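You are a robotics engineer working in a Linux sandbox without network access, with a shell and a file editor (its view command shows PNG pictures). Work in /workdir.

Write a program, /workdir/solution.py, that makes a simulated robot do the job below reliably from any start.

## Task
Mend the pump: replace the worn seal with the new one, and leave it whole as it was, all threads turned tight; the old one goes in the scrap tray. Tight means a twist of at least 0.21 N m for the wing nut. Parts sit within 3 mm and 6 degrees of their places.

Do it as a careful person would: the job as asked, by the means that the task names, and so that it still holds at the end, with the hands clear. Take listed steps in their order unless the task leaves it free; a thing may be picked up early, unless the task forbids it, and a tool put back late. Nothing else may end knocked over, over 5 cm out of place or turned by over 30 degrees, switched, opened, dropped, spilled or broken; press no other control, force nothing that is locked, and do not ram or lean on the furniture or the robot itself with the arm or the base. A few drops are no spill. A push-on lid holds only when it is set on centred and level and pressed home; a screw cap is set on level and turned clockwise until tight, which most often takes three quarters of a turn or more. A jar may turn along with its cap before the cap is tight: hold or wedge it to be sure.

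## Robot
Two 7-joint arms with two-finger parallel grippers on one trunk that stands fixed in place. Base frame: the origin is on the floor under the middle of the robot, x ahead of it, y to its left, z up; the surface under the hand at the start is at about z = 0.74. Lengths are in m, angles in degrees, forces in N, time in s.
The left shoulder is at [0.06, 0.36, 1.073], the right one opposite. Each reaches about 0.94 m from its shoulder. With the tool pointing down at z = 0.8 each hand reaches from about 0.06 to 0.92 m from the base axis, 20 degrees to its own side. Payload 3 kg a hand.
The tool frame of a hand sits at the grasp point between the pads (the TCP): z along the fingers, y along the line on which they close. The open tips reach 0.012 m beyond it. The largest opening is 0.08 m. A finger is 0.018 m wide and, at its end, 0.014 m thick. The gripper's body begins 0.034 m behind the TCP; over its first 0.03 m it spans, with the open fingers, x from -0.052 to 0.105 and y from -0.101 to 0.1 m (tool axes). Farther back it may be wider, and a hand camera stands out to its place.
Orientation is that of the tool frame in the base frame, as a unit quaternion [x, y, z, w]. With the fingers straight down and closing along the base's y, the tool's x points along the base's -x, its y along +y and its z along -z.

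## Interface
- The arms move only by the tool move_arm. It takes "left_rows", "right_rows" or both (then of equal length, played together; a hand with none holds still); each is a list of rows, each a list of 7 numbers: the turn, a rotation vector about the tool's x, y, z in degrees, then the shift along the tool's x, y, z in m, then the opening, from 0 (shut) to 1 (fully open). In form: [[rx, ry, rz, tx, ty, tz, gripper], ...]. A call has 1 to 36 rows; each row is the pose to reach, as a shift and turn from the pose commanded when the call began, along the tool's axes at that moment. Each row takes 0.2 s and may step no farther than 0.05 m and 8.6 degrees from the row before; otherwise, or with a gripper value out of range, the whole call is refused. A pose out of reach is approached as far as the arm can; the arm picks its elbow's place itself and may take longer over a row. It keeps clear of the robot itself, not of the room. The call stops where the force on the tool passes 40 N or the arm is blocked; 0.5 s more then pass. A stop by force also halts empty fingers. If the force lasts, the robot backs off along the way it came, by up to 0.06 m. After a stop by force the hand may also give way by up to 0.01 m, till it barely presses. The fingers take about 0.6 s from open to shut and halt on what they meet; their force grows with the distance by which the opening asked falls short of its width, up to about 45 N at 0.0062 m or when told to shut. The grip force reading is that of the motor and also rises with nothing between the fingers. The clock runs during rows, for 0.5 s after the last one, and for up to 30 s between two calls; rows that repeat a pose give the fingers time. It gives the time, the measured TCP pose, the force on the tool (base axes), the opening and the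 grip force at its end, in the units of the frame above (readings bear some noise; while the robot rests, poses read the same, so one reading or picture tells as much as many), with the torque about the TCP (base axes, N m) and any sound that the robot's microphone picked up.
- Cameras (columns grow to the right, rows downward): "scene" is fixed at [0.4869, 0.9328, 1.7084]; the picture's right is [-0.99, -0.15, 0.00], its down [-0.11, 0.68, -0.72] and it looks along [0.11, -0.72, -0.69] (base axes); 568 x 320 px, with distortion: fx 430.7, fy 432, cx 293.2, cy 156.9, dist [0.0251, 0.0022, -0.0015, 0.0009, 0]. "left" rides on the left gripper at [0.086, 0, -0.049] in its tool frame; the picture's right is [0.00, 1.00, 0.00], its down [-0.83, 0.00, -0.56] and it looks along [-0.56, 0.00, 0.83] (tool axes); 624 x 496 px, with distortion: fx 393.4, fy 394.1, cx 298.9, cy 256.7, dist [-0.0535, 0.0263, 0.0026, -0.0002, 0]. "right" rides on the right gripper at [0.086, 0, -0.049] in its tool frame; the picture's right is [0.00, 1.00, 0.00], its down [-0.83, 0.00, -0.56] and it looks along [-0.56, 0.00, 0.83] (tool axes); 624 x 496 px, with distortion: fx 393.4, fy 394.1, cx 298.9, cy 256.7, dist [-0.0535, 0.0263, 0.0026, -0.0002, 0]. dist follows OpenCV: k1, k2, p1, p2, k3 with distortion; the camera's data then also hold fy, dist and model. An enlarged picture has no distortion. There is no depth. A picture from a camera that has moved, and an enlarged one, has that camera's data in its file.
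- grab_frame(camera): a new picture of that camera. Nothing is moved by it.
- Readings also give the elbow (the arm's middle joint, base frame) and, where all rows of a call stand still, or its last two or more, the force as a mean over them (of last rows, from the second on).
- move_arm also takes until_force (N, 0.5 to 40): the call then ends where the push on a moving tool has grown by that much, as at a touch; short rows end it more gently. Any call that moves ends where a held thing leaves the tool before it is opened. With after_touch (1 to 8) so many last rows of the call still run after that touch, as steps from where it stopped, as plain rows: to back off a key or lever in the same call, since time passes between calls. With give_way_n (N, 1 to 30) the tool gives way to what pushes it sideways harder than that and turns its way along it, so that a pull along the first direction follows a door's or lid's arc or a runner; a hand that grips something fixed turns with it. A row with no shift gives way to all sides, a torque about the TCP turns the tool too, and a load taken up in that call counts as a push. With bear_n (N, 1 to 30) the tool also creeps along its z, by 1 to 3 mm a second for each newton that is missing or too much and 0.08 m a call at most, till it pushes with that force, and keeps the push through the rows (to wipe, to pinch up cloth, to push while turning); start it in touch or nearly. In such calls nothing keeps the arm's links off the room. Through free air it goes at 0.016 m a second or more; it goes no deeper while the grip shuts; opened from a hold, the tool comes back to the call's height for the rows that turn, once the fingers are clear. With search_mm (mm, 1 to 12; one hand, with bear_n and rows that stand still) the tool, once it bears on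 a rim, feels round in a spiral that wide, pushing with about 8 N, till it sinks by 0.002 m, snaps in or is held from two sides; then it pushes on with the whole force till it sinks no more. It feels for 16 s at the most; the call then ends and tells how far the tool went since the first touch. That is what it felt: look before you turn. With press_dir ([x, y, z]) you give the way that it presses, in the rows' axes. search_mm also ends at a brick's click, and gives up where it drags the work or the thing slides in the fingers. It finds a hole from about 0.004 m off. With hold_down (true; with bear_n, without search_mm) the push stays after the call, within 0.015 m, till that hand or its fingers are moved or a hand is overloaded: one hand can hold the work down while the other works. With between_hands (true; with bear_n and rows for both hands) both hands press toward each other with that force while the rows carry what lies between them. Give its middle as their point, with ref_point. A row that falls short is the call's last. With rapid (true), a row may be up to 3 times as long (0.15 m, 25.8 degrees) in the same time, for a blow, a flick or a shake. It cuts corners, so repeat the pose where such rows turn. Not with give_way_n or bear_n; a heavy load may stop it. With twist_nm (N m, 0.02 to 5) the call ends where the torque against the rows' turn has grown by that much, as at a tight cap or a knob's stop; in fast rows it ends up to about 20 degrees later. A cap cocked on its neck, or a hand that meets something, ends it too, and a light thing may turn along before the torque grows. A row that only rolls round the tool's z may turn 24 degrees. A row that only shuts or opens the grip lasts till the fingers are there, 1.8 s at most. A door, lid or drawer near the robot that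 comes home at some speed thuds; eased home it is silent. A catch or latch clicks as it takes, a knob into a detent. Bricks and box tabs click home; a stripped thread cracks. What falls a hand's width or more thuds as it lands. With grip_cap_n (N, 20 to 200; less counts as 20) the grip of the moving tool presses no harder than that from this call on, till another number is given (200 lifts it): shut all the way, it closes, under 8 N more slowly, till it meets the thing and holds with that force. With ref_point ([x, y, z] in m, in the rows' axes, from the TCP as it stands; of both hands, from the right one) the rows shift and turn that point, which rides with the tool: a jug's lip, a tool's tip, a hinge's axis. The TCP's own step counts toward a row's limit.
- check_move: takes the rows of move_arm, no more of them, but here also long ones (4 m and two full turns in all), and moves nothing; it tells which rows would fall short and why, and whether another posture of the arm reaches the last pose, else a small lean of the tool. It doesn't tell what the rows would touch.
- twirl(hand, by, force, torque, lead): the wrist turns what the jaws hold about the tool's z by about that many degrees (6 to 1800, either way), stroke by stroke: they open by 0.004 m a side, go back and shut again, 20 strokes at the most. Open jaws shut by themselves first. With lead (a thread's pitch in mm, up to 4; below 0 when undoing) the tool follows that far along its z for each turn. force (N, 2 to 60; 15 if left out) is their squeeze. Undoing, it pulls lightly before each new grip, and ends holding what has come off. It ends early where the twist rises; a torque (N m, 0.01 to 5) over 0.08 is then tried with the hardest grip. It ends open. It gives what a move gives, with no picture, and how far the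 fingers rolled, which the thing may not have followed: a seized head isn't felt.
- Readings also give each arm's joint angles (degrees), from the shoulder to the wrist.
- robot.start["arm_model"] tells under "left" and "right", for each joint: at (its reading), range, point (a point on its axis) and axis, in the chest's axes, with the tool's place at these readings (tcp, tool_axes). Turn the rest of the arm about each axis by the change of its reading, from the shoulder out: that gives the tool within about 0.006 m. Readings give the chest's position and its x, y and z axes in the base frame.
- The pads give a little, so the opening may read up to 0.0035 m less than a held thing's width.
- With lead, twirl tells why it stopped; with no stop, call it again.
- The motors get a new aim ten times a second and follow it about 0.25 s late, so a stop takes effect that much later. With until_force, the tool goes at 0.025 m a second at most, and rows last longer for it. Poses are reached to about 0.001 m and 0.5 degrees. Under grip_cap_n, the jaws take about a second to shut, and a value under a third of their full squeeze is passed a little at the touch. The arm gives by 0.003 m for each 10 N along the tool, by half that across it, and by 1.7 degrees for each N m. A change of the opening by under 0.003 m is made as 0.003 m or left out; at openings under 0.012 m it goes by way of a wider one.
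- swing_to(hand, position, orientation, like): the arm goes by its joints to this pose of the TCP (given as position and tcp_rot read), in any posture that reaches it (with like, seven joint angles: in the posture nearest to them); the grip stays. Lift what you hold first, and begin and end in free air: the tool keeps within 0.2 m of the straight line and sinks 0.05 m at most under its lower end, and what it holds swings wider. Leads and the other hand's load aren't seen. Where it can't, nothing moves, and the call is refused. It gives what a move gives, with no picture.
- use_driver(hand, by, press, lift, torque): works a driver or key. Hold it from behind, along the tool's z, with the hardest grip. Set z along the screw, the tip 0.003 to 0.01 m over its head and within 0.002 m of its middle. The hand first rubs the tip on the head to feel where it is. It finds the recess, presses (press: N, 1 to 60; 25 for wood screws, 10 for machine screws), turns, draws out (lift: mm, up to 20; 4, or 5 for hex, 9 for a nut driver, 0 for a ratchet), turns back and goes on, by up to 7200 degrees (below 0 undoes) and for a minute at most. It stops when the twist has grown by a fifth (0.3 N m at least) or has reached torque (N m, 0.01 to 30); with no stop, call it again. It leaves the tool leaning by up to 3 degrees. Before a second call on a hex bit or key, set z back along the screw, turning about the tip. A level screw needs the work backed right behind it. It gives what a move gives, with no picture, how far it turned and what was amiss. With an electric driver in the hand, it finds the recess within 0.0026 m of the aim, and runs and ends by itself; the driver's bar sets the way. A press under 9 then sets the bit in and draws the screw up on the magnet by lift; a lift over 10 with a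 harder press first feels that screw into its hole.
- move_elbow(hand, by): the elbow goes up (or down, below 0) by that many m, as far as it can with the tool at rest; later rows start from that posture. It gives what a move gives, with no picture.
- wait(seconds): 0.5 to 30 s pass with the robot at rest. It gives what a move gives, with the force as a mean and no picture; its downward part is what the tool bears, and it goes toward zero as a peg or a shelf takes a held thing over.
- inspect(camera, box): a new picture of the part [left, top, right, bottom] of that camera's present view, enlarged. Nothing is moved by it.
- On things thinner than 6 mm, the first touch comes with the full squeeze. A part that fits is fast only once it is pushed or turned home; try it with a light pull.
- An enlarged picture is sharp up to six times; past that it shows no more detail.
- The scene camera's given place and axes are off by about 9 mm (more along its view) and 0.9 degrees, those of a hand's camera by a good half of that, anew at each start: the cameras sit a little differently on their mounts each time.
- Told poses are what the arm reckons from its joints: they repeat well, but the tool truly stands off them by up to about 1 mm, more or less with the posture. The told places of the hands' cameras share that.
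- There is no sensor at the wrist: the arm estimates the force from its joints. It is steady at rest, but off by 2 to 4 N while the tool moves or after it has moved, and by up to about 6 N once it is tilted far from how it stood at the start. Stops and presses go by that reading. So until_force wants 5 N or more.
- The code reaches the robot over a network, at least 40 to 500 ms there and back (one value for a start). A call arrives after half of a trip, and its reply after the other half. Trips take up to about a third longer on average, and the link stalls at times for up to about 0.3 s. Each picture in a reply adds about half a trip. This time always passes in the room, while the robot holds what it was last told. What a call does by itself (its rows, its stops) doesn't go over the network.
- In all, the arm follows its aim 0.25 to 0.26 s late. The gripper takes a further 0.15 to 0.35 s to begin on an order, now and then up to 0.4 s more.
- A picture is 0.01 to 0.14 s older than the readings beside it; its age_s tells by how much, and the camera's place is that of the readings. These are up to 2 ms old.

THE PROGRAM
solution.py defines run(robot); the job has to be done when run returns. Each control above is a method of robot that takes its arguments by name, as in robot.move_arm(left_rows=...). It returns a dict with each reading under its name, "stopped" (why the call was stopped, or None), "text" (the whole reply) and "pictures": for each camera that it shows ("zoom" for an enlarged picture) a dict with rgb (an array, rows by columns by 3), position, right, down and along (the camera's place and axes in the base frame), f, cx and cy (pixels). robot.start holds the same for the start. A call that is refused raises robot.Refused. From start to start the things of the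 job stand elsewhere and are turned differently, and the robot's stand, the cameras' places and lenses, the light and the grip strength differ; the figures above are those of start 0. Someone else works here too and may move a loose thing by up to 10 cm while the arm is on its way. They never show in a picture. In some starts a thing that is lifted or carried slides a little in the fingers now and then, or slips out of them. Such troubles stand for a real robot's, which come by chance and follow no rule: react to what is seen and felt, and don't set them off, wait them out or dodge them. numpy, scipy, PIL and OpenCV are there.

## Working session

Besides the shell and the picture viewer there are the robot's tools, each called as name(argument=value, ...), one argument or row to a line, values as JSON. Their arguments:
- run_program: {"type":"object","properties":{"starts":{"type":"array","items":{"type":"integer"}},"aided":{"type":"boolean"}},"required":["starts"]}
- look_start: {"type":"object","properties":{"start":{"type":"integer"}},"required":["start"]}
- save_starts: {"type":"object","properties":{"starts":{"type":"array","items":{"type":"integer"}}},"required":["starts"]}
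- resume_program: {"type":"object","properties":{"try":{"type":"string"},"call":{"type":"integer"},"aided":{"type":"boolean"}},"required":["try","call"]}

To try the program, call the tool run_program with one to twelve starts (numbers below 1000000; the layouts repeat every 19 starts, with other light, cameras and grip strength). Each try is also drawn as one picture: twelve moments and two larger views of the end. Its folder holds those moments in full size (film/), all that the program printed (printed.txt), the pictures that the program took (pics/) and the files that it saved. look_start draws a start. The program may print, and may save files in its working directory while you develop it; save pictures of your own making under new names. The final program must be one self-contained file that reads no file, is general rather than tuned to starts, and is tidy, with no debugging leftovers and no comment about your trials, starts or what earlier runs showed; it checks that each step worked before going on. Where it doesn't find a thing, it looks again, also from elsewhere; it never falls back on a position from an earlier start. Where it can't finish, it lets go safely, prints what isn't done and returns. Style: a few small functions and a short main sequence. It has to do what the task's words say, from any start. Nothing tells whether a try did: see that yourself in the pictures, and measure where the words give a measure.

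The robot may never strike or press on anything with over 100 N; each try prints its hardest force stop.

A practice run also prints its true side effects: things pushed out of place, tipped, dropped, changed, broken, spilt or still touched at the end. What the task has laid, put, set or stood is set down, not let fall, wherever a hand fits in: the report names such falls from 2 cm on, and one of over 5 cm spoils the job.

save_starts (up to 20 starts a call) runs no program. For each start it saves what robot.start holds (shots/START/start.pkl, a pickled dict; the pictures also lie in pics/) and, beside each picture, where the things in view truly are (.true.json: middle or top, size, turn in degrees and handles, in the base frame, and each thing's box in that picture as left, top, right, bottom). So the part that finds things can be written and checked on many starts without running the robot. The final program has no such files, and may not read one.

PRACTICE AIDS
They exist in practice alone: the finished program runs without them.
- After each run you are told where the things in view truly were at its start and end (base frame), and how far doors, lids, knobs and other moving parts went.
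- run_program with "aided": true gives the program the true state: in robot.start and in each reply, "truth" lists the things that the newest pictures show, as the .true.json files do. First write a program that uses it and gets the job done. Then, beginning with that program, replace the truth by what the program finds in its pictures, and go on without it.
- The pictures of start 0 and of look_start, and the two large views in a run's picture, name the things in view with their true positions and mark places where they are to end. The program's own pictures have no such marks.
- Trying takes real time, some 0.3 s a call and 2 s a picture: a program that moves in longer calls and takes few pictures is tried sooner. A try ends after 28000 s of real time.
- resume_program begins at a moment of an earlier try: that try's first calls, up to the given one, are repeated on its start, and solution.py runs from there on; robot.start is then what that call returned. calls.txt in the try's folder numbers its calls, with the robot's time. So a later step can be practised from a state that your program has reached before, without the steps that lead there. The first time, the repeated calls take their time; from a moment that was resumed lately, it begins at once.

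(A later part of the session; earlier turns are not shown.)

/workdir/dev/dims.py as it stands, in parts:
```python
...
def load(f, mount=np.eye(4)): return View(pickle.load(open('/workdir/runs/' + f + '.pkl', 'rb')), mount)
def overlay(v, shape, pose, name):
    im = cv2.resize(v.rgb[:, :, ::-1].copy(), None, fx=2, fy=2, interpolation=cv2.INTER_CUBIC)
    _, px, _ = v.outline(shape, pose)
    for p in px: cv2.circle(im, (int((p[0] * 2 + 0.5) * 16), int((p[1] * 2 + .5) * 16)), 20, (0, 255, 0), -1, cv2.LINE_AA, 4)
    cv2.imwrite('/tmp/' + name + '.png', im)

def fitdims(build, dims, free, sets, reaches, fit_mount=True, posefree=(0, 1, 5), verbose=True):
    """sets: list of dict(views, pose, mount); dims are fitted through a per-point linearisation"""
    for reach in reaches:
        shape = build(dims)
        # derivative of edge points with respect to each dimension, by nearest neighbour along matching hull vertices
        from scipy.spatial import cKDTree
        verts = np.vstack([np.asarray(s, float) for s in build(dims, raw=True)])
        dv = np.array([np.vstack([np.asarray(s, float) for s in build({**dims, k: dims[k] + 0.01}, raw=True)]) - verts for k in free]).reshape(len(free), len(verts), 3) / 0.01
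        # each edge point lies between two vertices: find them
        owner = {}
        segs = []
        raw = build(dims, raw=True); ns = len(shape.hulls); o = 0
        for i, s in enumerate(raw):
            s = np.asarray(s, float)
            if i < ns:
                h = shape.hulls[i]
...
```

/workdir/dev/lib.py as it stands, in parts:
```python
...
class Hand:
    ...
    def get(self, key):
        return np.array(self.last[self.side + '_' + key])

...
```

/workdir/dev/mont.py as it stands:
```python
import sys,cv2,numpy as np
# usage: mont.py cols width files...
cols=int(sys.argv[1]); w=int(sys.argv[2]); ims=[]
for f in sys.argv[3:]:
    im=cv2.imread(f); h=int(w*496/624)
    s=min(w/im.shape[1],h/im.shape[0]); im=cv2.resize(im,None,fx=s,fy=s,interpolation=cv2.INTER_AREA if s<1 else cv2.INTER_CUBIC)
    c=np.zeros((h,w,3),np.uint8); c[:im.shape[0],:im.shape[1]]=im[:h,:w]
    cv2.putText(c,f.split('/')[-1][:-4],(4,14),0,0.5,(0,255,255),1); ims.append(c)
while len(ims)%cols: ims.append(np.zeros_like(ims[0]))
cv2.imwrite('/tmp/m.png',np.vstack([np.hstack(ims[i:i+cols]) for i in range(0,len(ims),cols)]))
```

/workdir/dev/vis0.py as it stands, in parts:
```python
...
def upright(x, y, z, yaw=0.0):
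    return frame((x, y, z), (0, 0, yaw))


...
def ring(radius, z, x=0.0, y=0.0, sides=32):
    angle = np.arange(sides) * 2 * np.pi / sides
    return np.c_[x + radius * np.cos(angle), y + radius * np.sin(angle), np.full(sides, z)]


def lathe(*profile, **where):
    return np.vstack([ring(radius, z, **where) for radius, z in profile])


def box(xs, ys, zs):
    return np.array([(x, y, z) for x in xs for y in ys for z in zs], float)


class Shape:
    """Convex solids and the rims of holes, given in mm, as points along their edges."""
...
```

View /tmp/m.png

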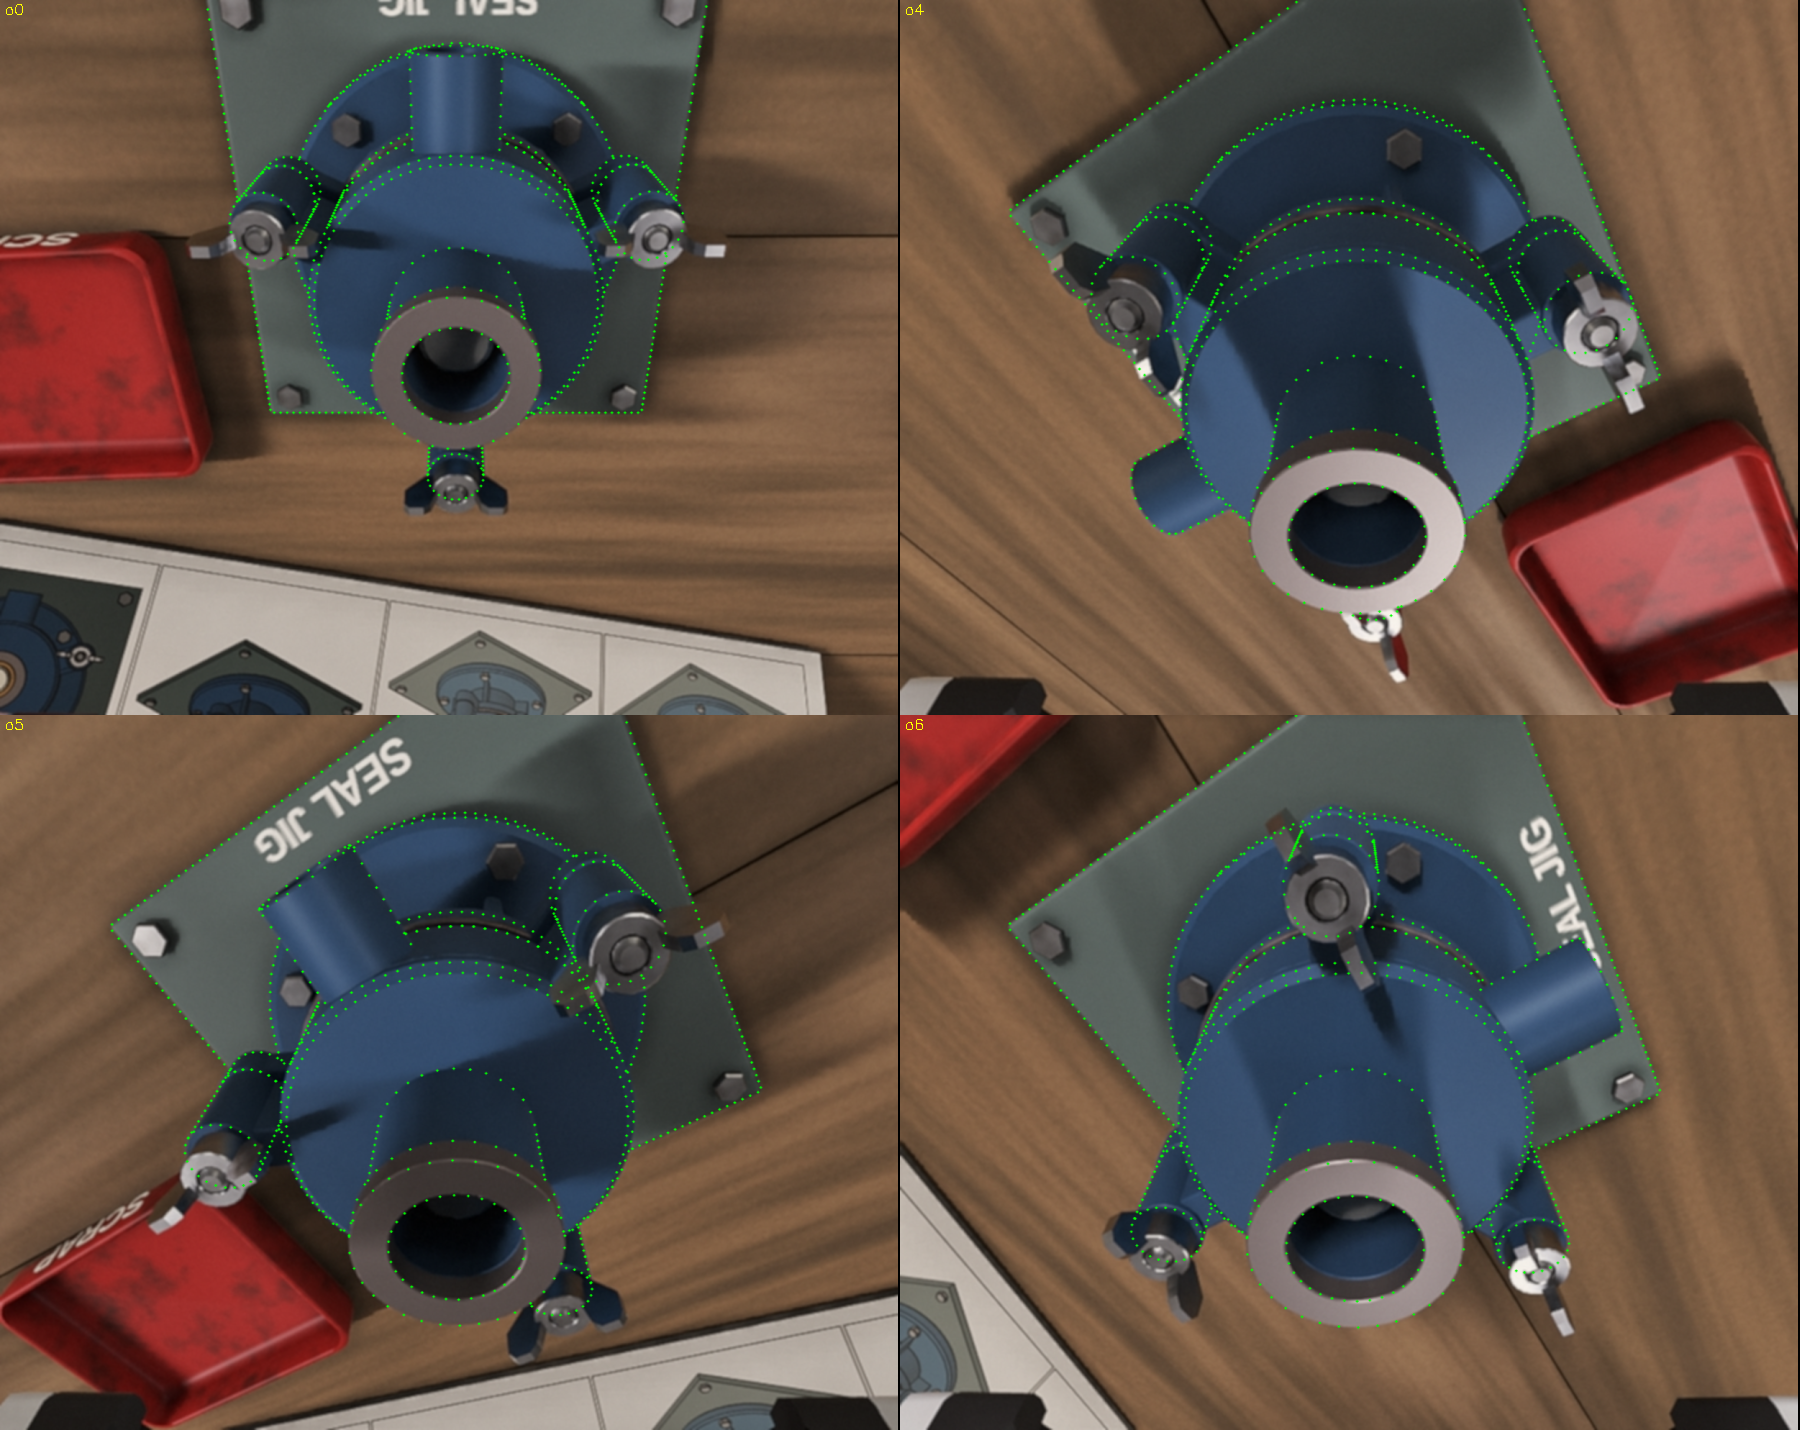

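```bash
cd /workdir
python3 - <<'EOF'
import json,glob,numpy as np,pickle
for s in range(19):
    T={}
    for f in sorted(glob.glob('shots/%d/pics/*.true.json'%s)):
        d=json.load(open(f)); d=d if isinstance(d,list) else d.get('things',d)
        for t in d: T[t['name']]=t
    if s==0: print(json.dumps(T,indent=0)[:2500])
    def g(k):
        c=[t for n,t in T.items() if k in n]
        return np.array(c[0].get('centre',c[0].get('top')))[:2] if c else np.array([np.nan]*2)
    L,R=np.array([.06,.36]),np.array([.06,-.36]); n=np.linalg.norm
    p,se,tr=g('casing'),g('new'),g('tray')
    lf=[t for k,t in T.items() if 'leaf' in k or 'sheet' in k or 'card' in k]
    print(s,'pump',p,'%.2f %.2f'%(n(p-L),n(p-R)),'seal',se,'%.3f %.3f'%(n(se-L),n(se-R)),'dp %.2f'%n(se-p),'tray',tr,'%.3f %.3f'%(n(tr-L),n(tr-R)),[(t.get('centre'),t.get('yaw')) for t in lf])
st=pickle.load(open('shots/0/start.pkl','rb'))
print({k:[j['range'] for j in v['joints']] if 'joints' in v else v for k,v in st['arm_model'].items() if k in('left','right')})
EOF
```

```text
{
"new seal": {
"name": "new seal",
"centre": [
0.571,
-0.064,
0.747
],
"size": [
0.024,
0.024,
0.014
],
"yaw": 117.0,
"tilt": 0,
"foot_top_z": [
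0.74,
0.754
]
},
"three eared casing": {
"name": "three eared casing",
"centre": [
0.676,
0.16,
0.823
],
"size": [
0.108,
0.118,
0.062
],
"yaw": -90.0,
"tilt": 0,
"foot_top_z": [
0.792,
0.854
],
"box": [
255,
189,
297,
226
]
},
"impeller retainer": {
"name": "impeller retainer",
"centre": [
0.675,
0.16,
0.828
],
"size": [
0.018,
0.018,
0.013
],
"yaw": -90.0,
"tilt": 0,
"foot_top_z": [
0.822,
0.835
]
},
"wing nut": {
"name": "wing nut",
"centre": [
0.653,
0.114,
0.826
],
"size": [
0.029,
0.012,
0.017
],
"yaw": -90.0,
"tilt": 0,
"foot_top_z": [
0.818,
0.835
],
"box": [
284,
184,
289,
193
]
},
"scrap": {
"name": "scrap",
"top": [
0.723,
0.007,
0.744
],
"size": [
0.104,
0.084
],
"yaw": -88.0
},
"scrap tray": {
"name": "scrap tray",
"centre": [
0.723,
0.007,
0.751
],
"size": [
0.11,
0.09,
0.022
],
"yaw": -88.0,
"tilt": 0,
"foot_top_z": [
0.74,
0.762
],
"box": [
254,
163,
287,
193
]
},
"leaflet": {
"name": "leaflet",
"centre": [
0.931,
0.111,
0.873
],
"size": [
0.42,
0.193,
0.265
],
"yaw": -102.0,
"tilt": 0,
"foot_top_z": [
0.74,
1.005
],
"box": [
109,
81,
255,
263
]
}
}
0 pump [0.676 0.16 ] 0.65 0.81 seal [ 0.571 -0.064] 0.664 0.591 dp 0.25 tray [0.723 0.007] 0.751 0.758 [([0.931, 0.111, 0.873], -102.0)]
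1 pump [0.776 0.16 ] 0.74 0.88 seal [0.744 0.272] 0.690 0.931 dp 0.12 tray [nan nan] nan nan []
2 pump [0.626 0.21 ] 0.59 0.80 seal [0.735 0.166] 0.702 0.856 dp 0.12 tray [ 0.685 -0.04 ] 0.742 0.702 []
3 pump [0.676 0.11 ] 0.66 0.77 seal [0.814 0.094] 0.800 0.880 dp 0.14 tray [ 0.57  -0.021] 0.637 0.612 []
4 pump [0.676 0.16 ] 0.65 0.81 seal [ 0.691 -0.028] 0.741 0.713 dp 0.19 tray [0.548 0.119] 0.544 0.684 []
5 pump [0.626 0.21 ] 0.59 0.80 seal [0.511 0.159] 0.494 0.688 dp 0.13 tray [ 0.62  -0.009] 0.671 0.661 []
6 pump [0.626 0.06 ] 0.64 0.70 seal [0.67  0.148] 0.646 0.794 dp 0.10 tray [ 0.602 -0.1  ] 0.711 0.601 [([0.876, -0.073, 0.873], -80.0)]
7 pump [0.726 0.11 ] 0.71 0.82 seal [0.772 0.233] 0.723 0.927 dp 0.13 tray [nan nan] nan nan []
8 pump [0.726 0.01 ] 0.75 0.76 seal [ 0.677 -0.128] 0.787 0.659 dp 0.15 tray [nan nan] nan nan []
9 pump [0.626 0.11 ] 0.62 0.74 seal [0.667 0.271] 0.613 0.876 dp 0.17 tray [ 0.613 -0.048] 0.687 0.635 [([0.888, -0.016, 0.873], -93.0)]
10 pump [0.726 0.06 ] 0.73 0.79 seal [ 0.543 -0.044] 0.630 0.577 dp 0.21 tray [ 0.749 -0.166] 0.867 0.716 []
11 pump [0.726 0.01 ] 0.75 0.76 seal [0.657 0.157] 0.631 0.790 dp 0.16 tray [ 0.601 -0.11 ] 0.717 0.596 []
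12 pump [0.676 0.01 ] 0.71 0.72 seal [ 0.655 -0.117] 0.763 0.643 dp 0.13 tray [ 0.735 -0.24 ] 0.903 0.686 []
13 pump [0.626 0.06 ] 0.64 0.70 seal [0.609 0.214] 0.568 0.794 dp 0.15 tray [ 0.685 -0.19 ] 0.833 0.648 []
14 pump [0.626 0.16 ] 0.60 0.77 seal [0.607 0.007] 0.651 0.659 dp 0.15 tray [ 0.685 -0.09 ] 0.770 0.681 []
15 pump [0.726 0.11 ] 0.71 0.82 seal [ 0.805 -0.002] 0.828 0.827 dp 0.14 tray [ 0.785 -0.14 ] 0.881 0.758 []
16 pump [0.676 0.11 ] 0.66 0.77 seal [ 0.719 -0.047] 0.775 0.730 dp 0.16 tray [ 0.735 -0.14 ] 0.840 0.710 []
17 pump [0.776 0.11 ] 0.76 0.86 seal [ 0.801 -0.073] 0.858 0.795 dp 0.18 tray [ 0.69  -0.092] 0.775 0.685 []
18 pump [0.626 0.11 ] 0.62 0.74 seal [0.712 0.161] 0.682 0.835 dp 0.10 tray [ 0.6   -0.091] 0.704 0.603 []
{'left': {'at': [2.76, -11.12, 4.78, 122.62, 1.01, 68.42, 7.09], 'range': [[-164.0, 164.0], [-99.0, 99.0], [-164.0, 164.0], [6.0, 174.0], [-164.0, 164.0], [-33.0, 179.0], [-209.0, 119.0]], 'point': [[0.06, 0.36, 0.0], [0.06, 0.36, 0.0], [-0.0009, 0.3629, 0.3101], [0.0794, 0.3522, 0.3259], [0.4637, 0.303, 0.2617], [0.4637, 0.303, 0.2617], [0.5511, 0.2921, 0.1548]], 'axis': [[0.0, 0.0, -1.0], [0.0481, 0.9988, 0.0], [0.1927, -0.0093, -0.9812], [0.1296, 0.9914, 0.0161], [-0.9231, 0.1147, 0.3671], [0.1232, 0.9924, -0.0003], [-0.0007, 0.0004, 1.0]], 'slides': [False, False, False, False, False, False, False], 'tcp': [0.5512, 0.2921, 0.0548], 'tool_axes': [[-1.0, -0.0002, -0.0007], [-0.0002, 1.0, -0.0004], [0.0007, -0.0004, -1.0]]}, 'right': {'at': [15.35, 14.97, 4.36, 103.71, -1.28, 61.37, 20.22], 'range': [[-164.0, 164.0], [-99.0, 99.0], [-164.0, 164.0], [6.0, 174.0], [-164.0, 164.0], [-33.0, 179.0], [-209.0, 119.0]], 'point': [[0.06, -0.36, 0.0], [0.06, -0.36, 0.0], [0.1387, -0.3384, 0.3053], [0.2137, -0.3113, 0.284], [0.5677, -0.1831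, 0.1724], [0.5677, -0.1831, 0.1724], [0.6503, -0.1528, 0.0654]], 'axis': [[0.0, 0.0, 1.0], [-0.2648, 0.9643, 0.0], [0.249, 0.0684, 0.9661], [-0.3348, 0.9421, 0.0196], [0.8238, 0.3028, -0.4792], [-0.345, 0.9386, 0.0], [-0.0001, 0.0, -1.0]], 'slides': [False, False, False, False, False, False, False], 'tcp': [0.6503, -0.1528, -0.0346], 'tool_axes': [[-1.0, 0.0007, 0.0001], [0.0007, 1.0, 0.0], [-0.0001, 0.0, -1.0]]}}
```

```bash
cd /workdir; python3 dev/mont.py 2 900 runs/022_start0/hand{0,1}.png
```

```text
(no output)
```

View /tmp/m.png

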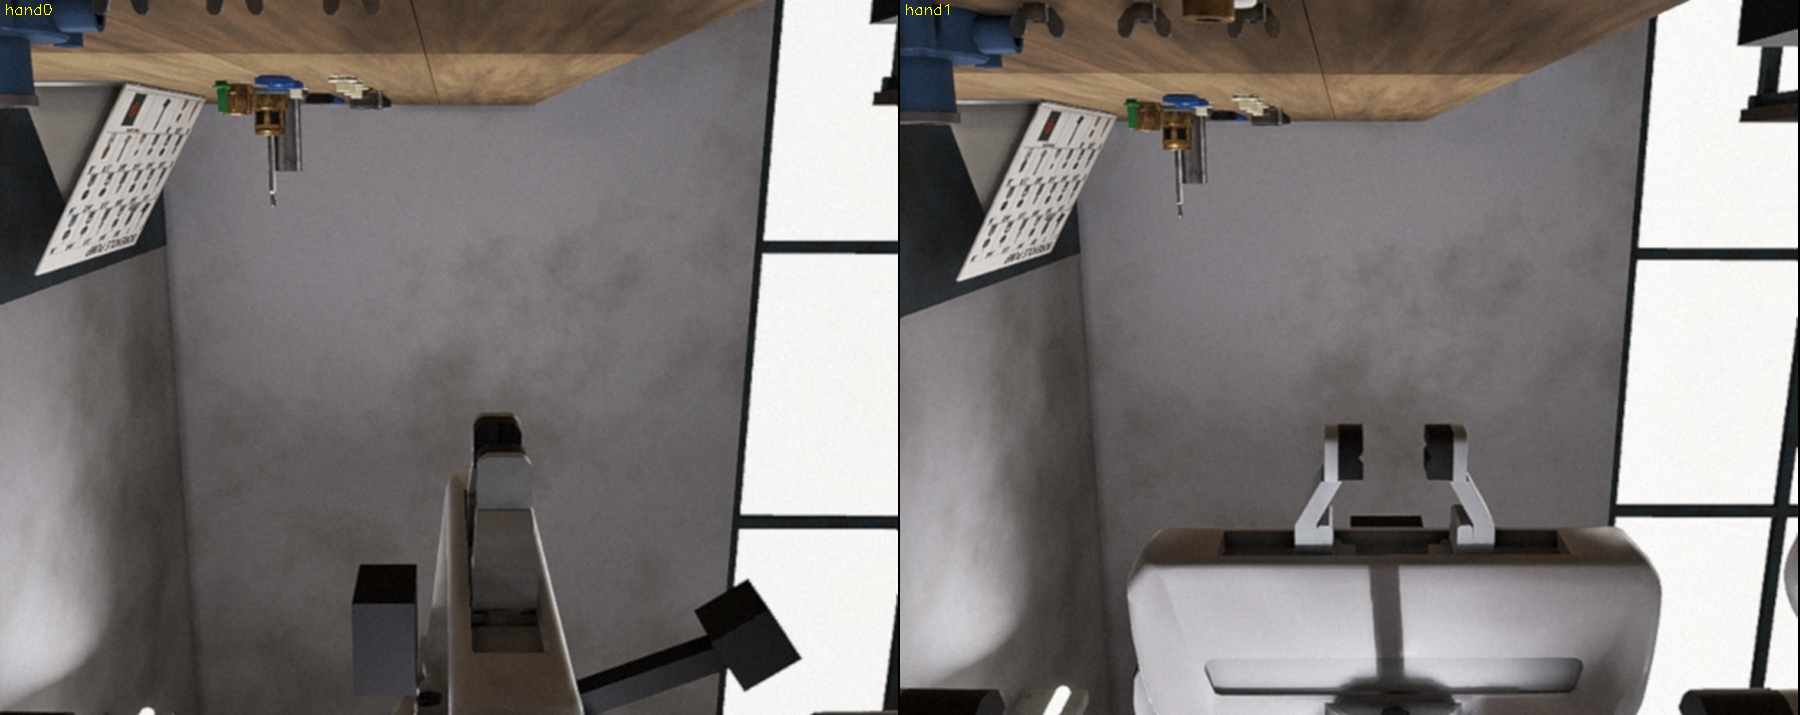

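look_start(
  start=1,
)

```text
clock: 0.0
left_position: [0.4678, 0.3059, 1.0586]
left_tcp_rot: [0.0, 1.0, 0.0, 0.0]
left_wrist_force: [0.0, 0.0, 0.0]
left_wrist_torque: [0.0, 0.0, -0.01]
left_finger_gap: 0.0801
left_finger_force: 0.1
left_joint angles: [3.5, -22.9, 3.9, 144.4, 1.8, 58.5, 6.1]
left_elbow: [0.012, 0.3571, 1.396]
right_position: [0.4078, -0.0477, 1.1045]
right_tcp_rot: [0.0, 1.0, 0.001, 0.001]
right_wrist_force: [0.0, -0.1, 0.0]
right_wrist_torque: [-0.01, -0.06, -0.03]
right_finger_gap: 0.0801
right_finger_force: 0.1
right_joint angles: [32.7, -15.5, 8.6, 130.5, 2.6, 64.8, 39.8]
right_elbow: [0.048, -0.3531, 1.3988]
chest position: [0.0001, -0.0, 1.073]
chest axes: [[1.0, 0.0, 0.0], [0.0, 1.0, 0.0], [0.0, 0.0, 1.0]]
pictures: runs/023_start1/pics/000_scene.png, runs/023_start1/pics/000_right.png, runs/023_start1/pics/000_left.png
```

```bash
cd /workdir; python3 dev/mont.py 3 620 runs/023_start1/pics/000_{scene,left,right}.png
```

```text
(no output)
```

View /tmp/m.png

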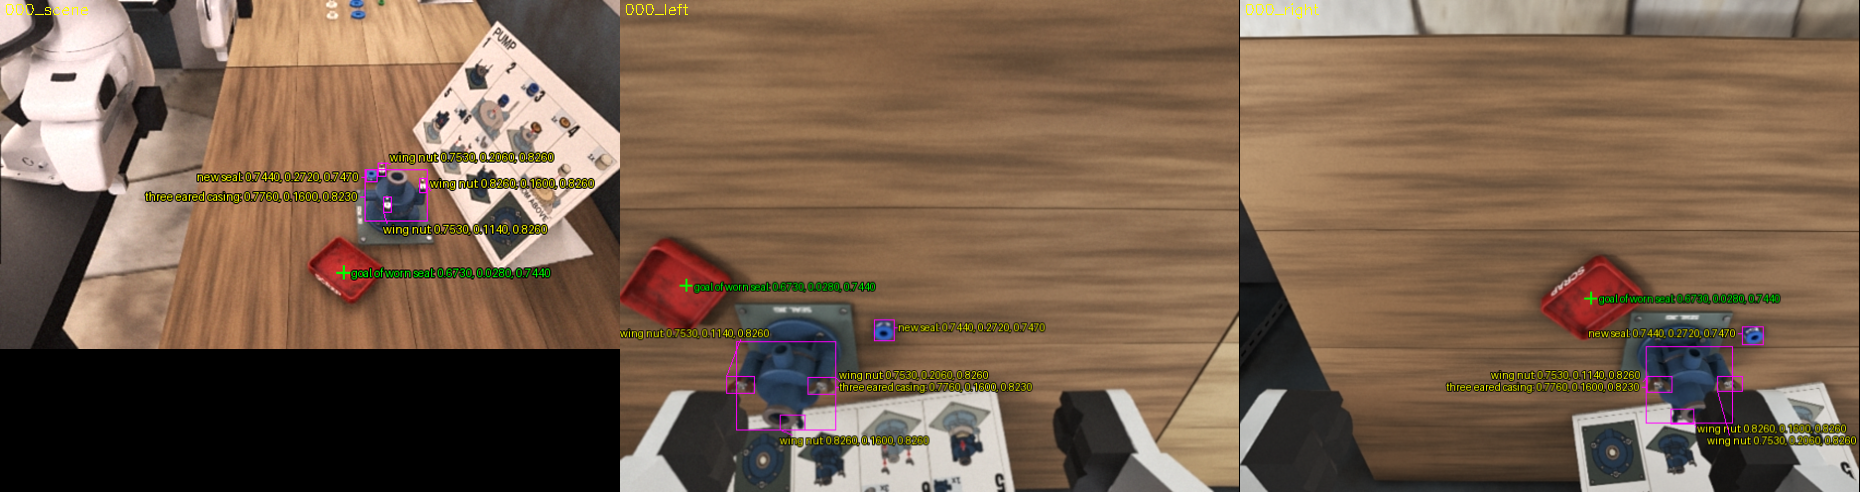

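```bash
cd /workdir; grep -l scrap shots/{1,7,8}/pics/*.true.json | while read f; do python3 -c "
import json,sys
d=json.load(open('$f')); d=d if isinstance(d,list) else d.get('things',d)
print('$f',[(t['name'],t.get('top'),t.get('centre')) for t in d if 'scrap' in t['name']])"; done
cd dev; cat > d2.py <<'EOF'
from dims import *
M=pickle.load(open('mounts.pkl','rb'))[0]
def mk(fn):
    def build(d, raw=False):
        s, r = fn(d)
        return s + r if raw else Shape(s, r, d.get('sp', 0.7))
    return build
def nut(d):
    prof = [(d['x0'], d['z0']), (d['x1'], d['z1']), (d['x2'], d['z2']), (d['x3'], d['z3']), (d['x4'], d['z3']), (d['x5'], d['z5'])]
    wings = [np.array([(s * x, y, z) for x, z in prof for y in (-d['t'], d['t'])]) for s in (1, -1)]
    return [lathe((d['r0'], 0), (d['r1'], d['h']))] + wings, [ring(d['ri'], d['h'])]
def ret(d):
    return [lathe((d['r'], 0), (d['r'], d['h1']), (d['rt'], d['h']))], []
def imp(d):
    return [lathe((d['ro'], 0), (d['ro'], d['ho']), (d['rd'], d['hd'])), lathe((d['r'], d['hd']), (d['r'], d['h1']), (d['rt'], d['h']))], [ring(d['ri'], d['h'], sides=6)]
def bare(d):
    ears = [(d['R'], 0), (d['ex'], d['ey']), (d['ex'], -d['ey'])]
    s = [box((-d['a'], d['a']), (-d['a'], d['a']), (0, 5.5)), lathe((54, 5.5), (54, 14)), lathe((d['rb'], d['hb']), (d['rb'], d['hf']))]
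    s += [lathe((d['re'], d['he0']), (d['re'], d['he']), x=x, y=y, sides=24) for x, y in ears]
    s += [lathe((d['rs'], d['he']), (d['rs'], d['hs'] - 1), (d['rs'] - 1, d['hs']), x=x, y=y, sides=16) for x, y in ears]
    s += [lathe((d['r1'], 49), (d['r1'], d['h1']), sides=16), lathe((d['r2'], d['h1']), (d['r2'], d['h2']), sides=6), lathe((d['r3'], d['h2']), (d['r3'], d['h3'] - 0.7), (d['r3'] - 0.7, d['h3']), sides=16)]
    return s, [ring(d['ri'], d['hf'])]
J = dict(nut=(nut, dict(x0=5,z0=1,x1=12,z1=6.5,x2=14.5,z2=11.5,x3=13,z3=17,x4=9,x5=5,z5=9,t=1.25,r0=6.2,r1=5.8,h=9,ri=3), upright(.561,.331,.74), ['x0','x5','z3']),
  ret=(ret, dict(r=9,h1=12,rt=7.8,h=13), upright(.5,.25,.74), []),
  imp=(imp, dict(ro=29,ho=6,rd=21.5,hd=8,r=9,h1=17.7,rt=8.2,h=18.5,ri=5), upright(.5,.161,.754), ['ho']),
  pump=(bare, dict(sp=1.5,R=51,ex=-22.3,ey=45.9,a=71.5,rb=37.8,hb=44,hf=52,re=8.3,he0=43,he=52,rs=3,hs=89,r1=4.5,h1=63,r2=4.8,h2=82,r3=3.5,h3=92,ri=12), upright(.676,.16,.74), []))
name = sys.argv[1]
fn, D, pose, fixed = J[name]; b = mk(fn)
sets=[dict(views=[load('022_start0/%s%d'%(name,i),M) for i in range(4)], pose=pose, mount=M)]
D=fitdims(b,D,[],sets,[0.002,0.0015,0.001],fit_mount=False)
D=fitdims(b,D,[k for k in D if k not in fixed+['sp']],sets,[0.0015,0.001,0.001,0.0007,0.0005],fit_mount=False)
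for i in range(4): overlay(sets[0]['views'][i],b(D),sets[0]['pose'],'%s%d'%(name,i))
EOF
sed -i 's/dv = np.array(\[np.vstack/dv = np.array([np.vstack/' dims.py
for n in nut ret imp pump; do python3 d2.py $n; done; python3 mont.py 4 480 /tmp/{nut,ret,imp,pump}{0,1,2,3}.png
```

```text
shots/1/pics/000_left.true.json [('scrap', [0.673, 0.028, 0.744], None)]
shots/1/pics/000_right.true.json [('scrap', [0.673, 0.028, 0.744], None)]
shots/1/pics/000_scene.true.json [('scrap', [0.673, 0.028, 0.744], None)]
shots/7/pics/000_left.true.json [('scrap', [0.785, -0.14, 0.744], None)]
shots/7/pics/000_right.true.json [('scrap', [0.785, -0.14, 0.744], None)]
shots/7/pics/000_scene.true.json [('scrap', [0.785, -0.14, 0.744], None)]
shots/8/pics/000_left.true.json [('scrap', [0.785, -0.24, 0.744], None)]
shots/8/pics/000_right.true.json [('scrap', [0.785, -0.24, 0.744], None)]
shots/8/pics/000_scene.true.json [('scrap', [0.785, -0.24, 0.744], None)]
{}
[0.5618 0.3309 0.74  ] [ 0.      0.     -0.3242] mount [-0.334   3.9838 10.2169] [-0.2734 -0.6338 -0.0299]
{'z0': -3.04, 'x1': 12.08, 'z1': 5.9, 'x2': 14.79, 'z2': 9.37, 'x3': 13.19, 'x4': 9.11, 'z5': 11.05, 't': 1.41, 'r0': 6.55, 'r1': 6.72, 'h': 8.94, 'ri': 3.39}
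[0.5618 0.3306 0.74  ] [0.     0.     0.2036] mount [-0.334   3.9838 10.2169] [-0.2734 -0.6338 -0.0299]
{}
[0.501  0.2499 0.74  ] [ 0.      0.     -5.8794] mount [-0.334   3.9838 10.2169] [-0.2734 -0.6338 -0.0299]
{'r': 9.03, 'h1': 11.9, 'rt': 7.62, 'h': 12.93}
[0.5011 0.2499 0.74  ] [ 0.      0.     -4.0303] mount [-0.334   3.9838 10.2169] [-0.2734 -0.6338 -0.0299]
{}
[0.5007 0.1607 0.754 ] [ 0.      0.     -0.3733] mount [-0.334   3.9838 10.2169] [-0.2734 -0.6338 -0.0299]
{'ro': 28.91, 'rd': 21.5, 'hd': 6.42, 'r': 9.39, 'h1': 17.24, 'rt': 8.92, 'h': 18.46, 'ri': 5.26}
[0.5011 0.1609 0.754 ] [0.     0.     0.8121] mount [-0.334   3.9838 10.2169] [-0.2734 -0.6338 -0.0299]
{}
[0.6763 0.1598 0.74  ] [ 0.      0.     -0.1286] mount [-0.334   3.9838 10.2169] [-0.2734 -0.6338 -0.0299]
{'R': 50.84, 'ex': -21.49, 'ey': 46.2, 'a': 71.54, 'rb': 37.28, 'hb': 41.04, 'hf': 52.36, 're': 9.01, 'he0': 41.61, 'he': 51.42, 'rs': 2.72, 'hs': 88.11, 'r1': 4.47, 'h1': 63.15, 'r2': 4.9, 'h2': 81.1, 'r3': 3.52, 'h3': 91.57, 'ri': 11.98}
[0.6763 0.1598 0.74  ] [ 0.      0.     -0.0663] mount [-0.334   3.9838 10.2169] [-0.2734 -0.6338 -0.0299]
```

View /tmp/m.png

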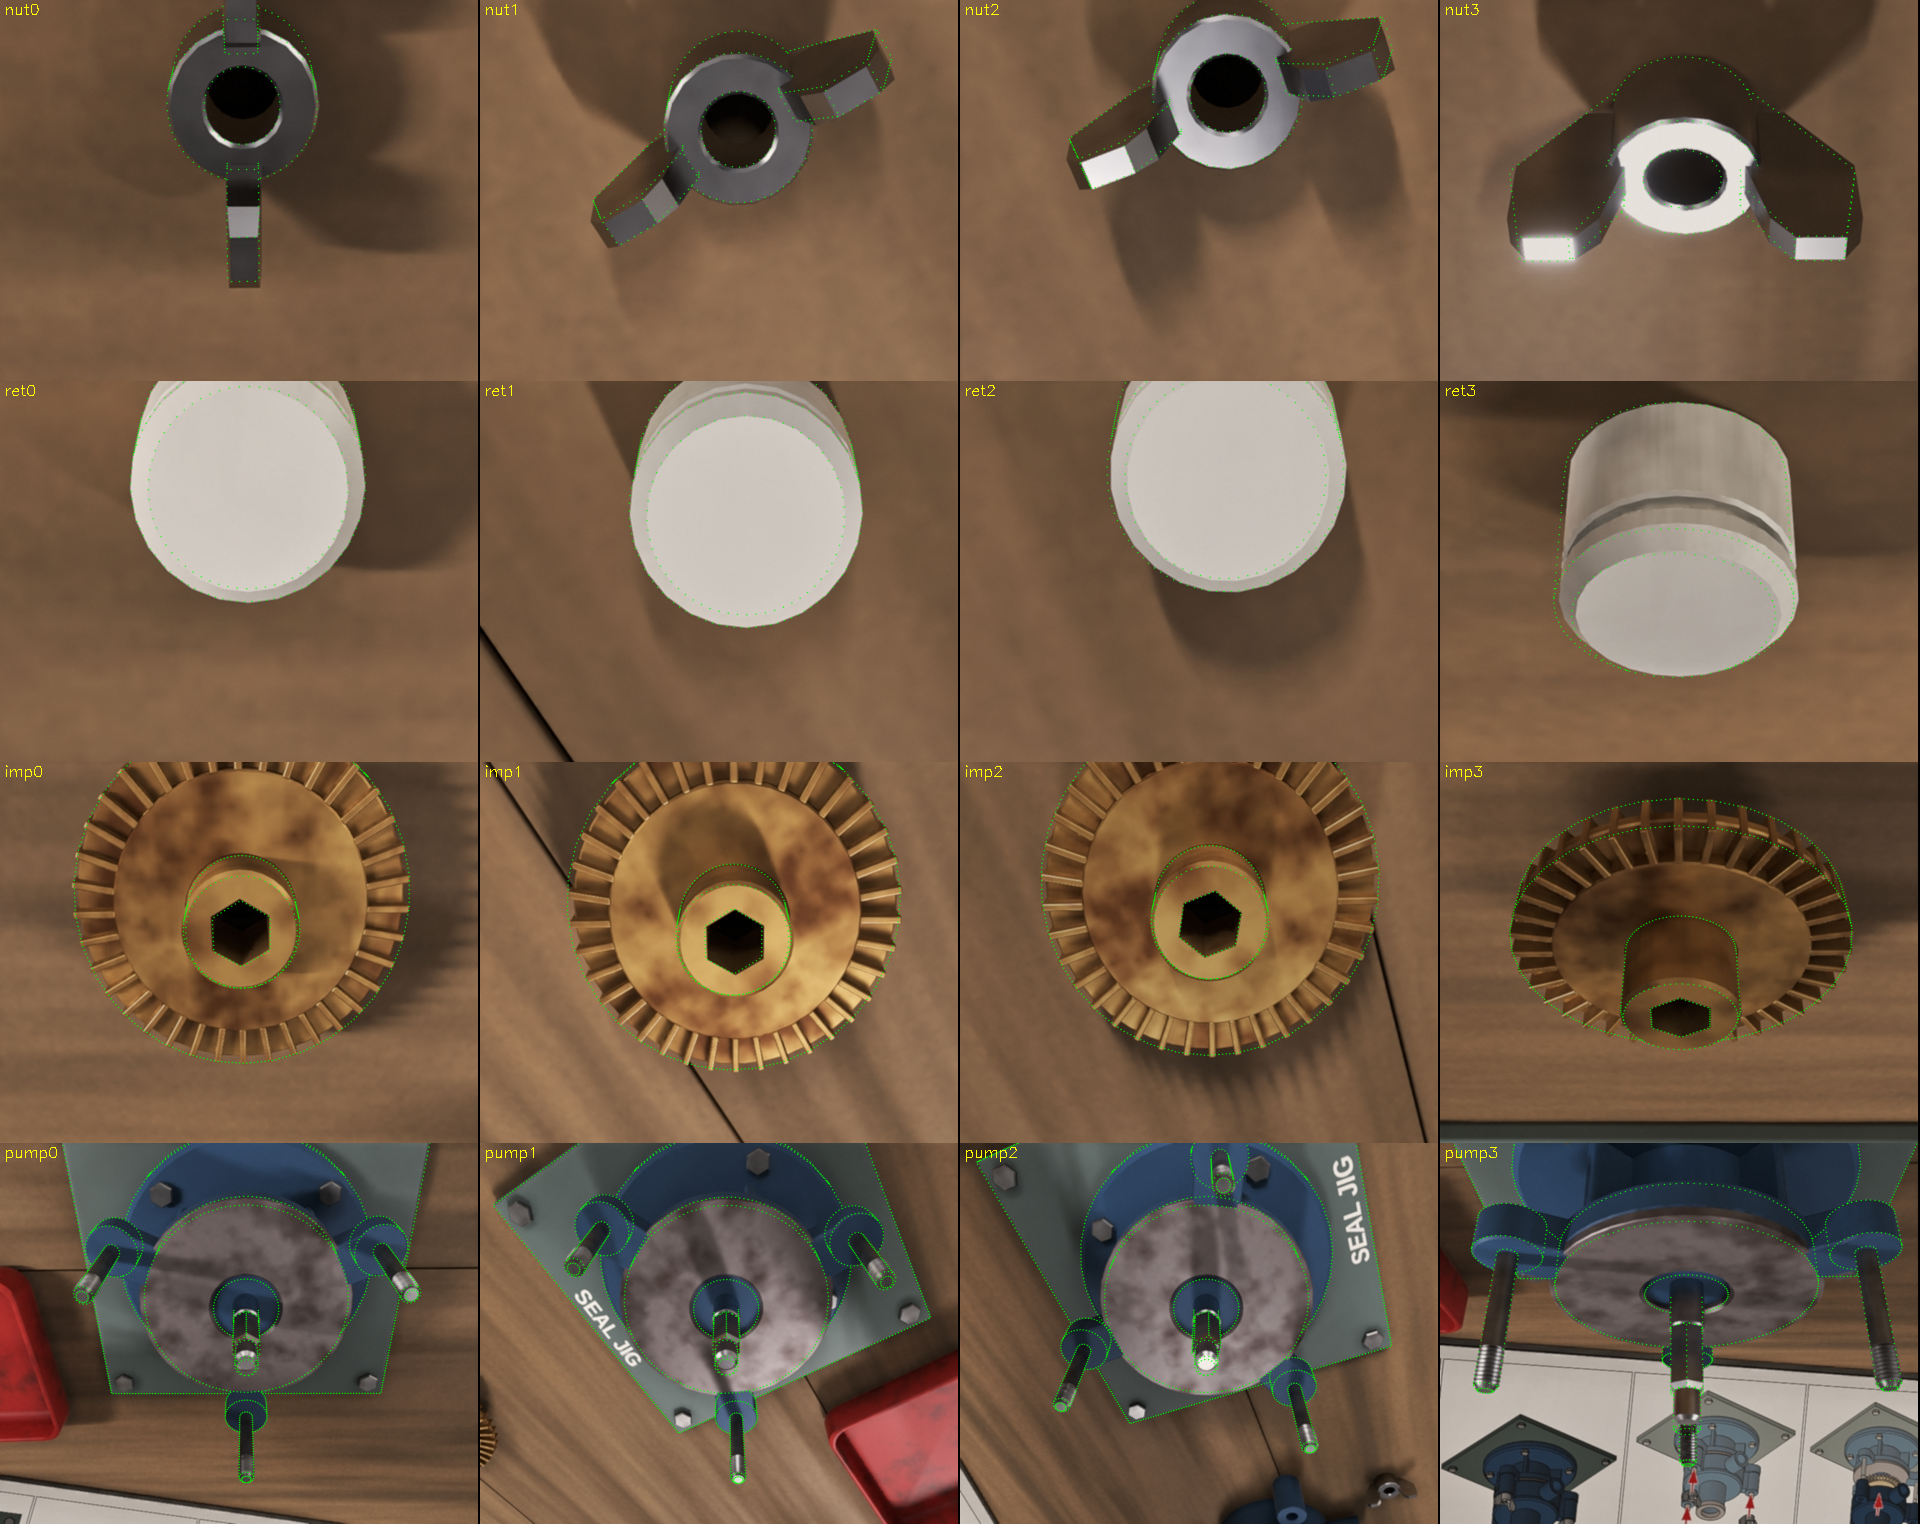

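```bash
cd /workdir
ls runs/0{07,08,09,10,11,12,13,14,15}_start0/*.png | grep -v film | tr '\n' ' '
```

```text
runs/007_start0/c0.png runs/007_start0/c1.png runs/007_start0/c2.png runs/007_start0/nuts.png runs/008_start0/i0.png runs/008_start0/i1.png runs/008_start0/i2.png runs/008_start0/i3.png runs/008_start0/r0.png runs/008_start0/r1.png runs/008_start0/s0.png runs/008_start0/s1.png runs/009_start0/u0.png runs/009_start0/u1.png runs/009_start0/u2.png runs/009_start0/u3.png runs/010_start0/h0.png runs/010_start0/h1.png runs/010_start0/h2.png runs/010_start0/h3.png runs/010_start0/h4.png runs/010_start0/h5.png runs/010_start0/hs.png runs/011_start0/h0.png runs/011_start0/h1.png runs/011_start0/h2.png runs/012_start0/shear.png runs/012_start0/touch.png runs/012_start0/twist.png runs/013_start0/shear.png runs/013_start0/touch.png runs/013_start0/twist.png runs/014_start0/shear.png runs/014_start0/twist.png runs/015_start0/a1.png runs/015_start0/a2.png runs/015_start0/a3.png runs/015_start0/a4.png runs/015_start0/a5.png runs/015_start0/a6.png 
```

```bash
cd /workdir; python3 dev/mont.py 5 380 runs/008_start0/{r0,r1,i0,i1,s0,s1}.png runs/009_start0/u{0,1,2,3}.png runs/010_start0/h{0,1,2,3,s}.png runs/015_start0/a{1,2,3,4,5}.png; ls runs/010_start0/*.pkl runs/015_start0/*.pkl runs/008_start0/*.pkl
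```

```text
runs/008_start0/i0.pkl
runs/008_start0/i1.pkl
runs/008_start0/i2.pkl
runs/008_start0/i3.pkl
runs/008_start0/r0.pkl
runs/008_start0/r1.pkl
runs/008_start0/s0.pkl
runs/008_start0/s1.pkl
runs/010_start0/h0.pkl
runs/010_start0/h1.pkl
runs/010_start0/h2.pkl
runs/010_start0/h3.pkl
runs/010_start0/h4.pkl
runs/010_start0/h5.pkl
runs/010_start0/hs.pkl
runs/015_start0/a1.pkl
runs/015_start0/a2.pkl
runs/015_start0/a3.pkl
runs/015_start0/a4.pkl
runs/015_start0/a5.pkl
runs/015_start0/a6.pkl
```

View /tmp/m.png

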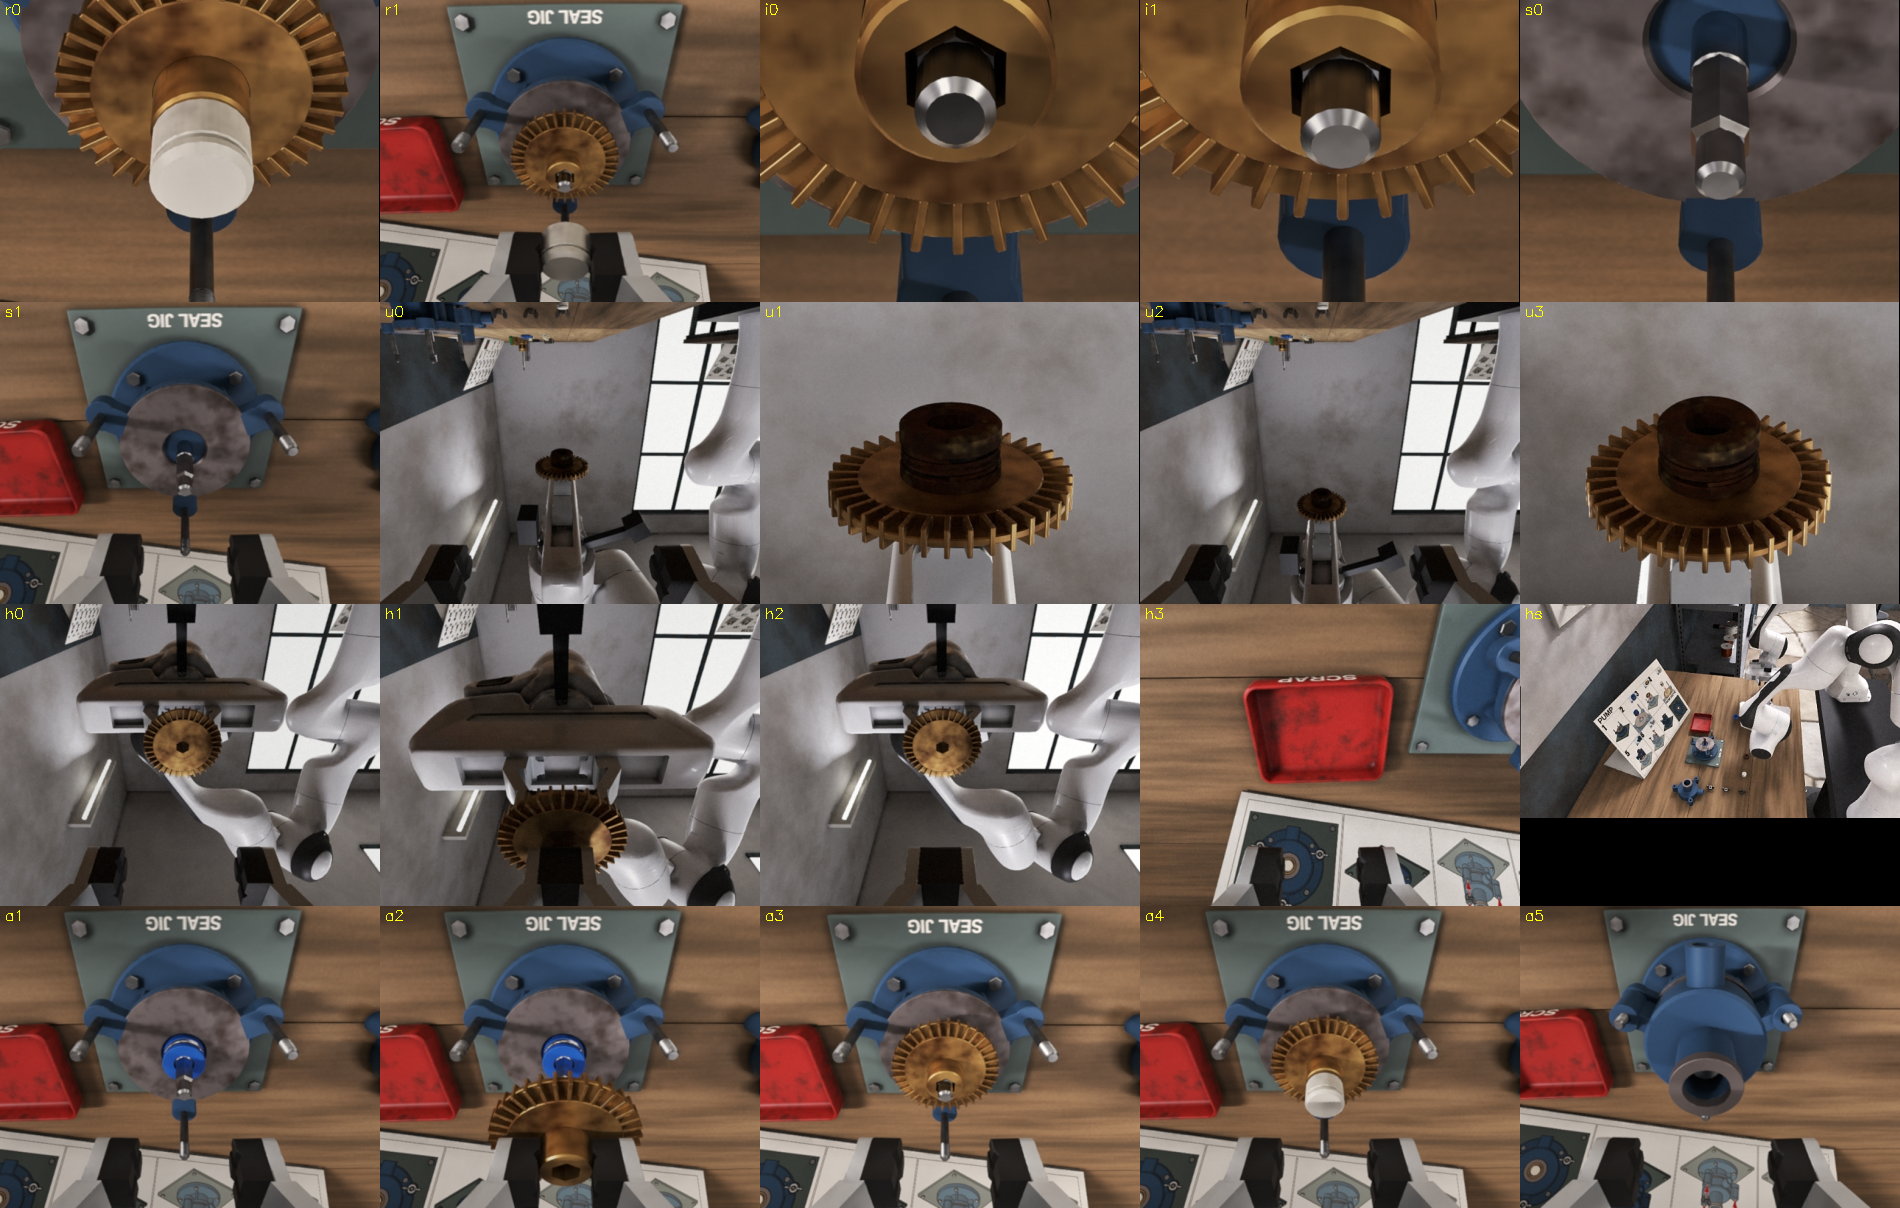

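```bash
cd /workdir; python3 dev/mont.py 4 470 runs/021_start3/wide{0,3,4}.png runs/021_start3/cal{0,1,3}.png runs/021_start{17,101,106,208}/wide0.png runs/021_start{101,208}/cal1.png
```

```text
(no output)
```

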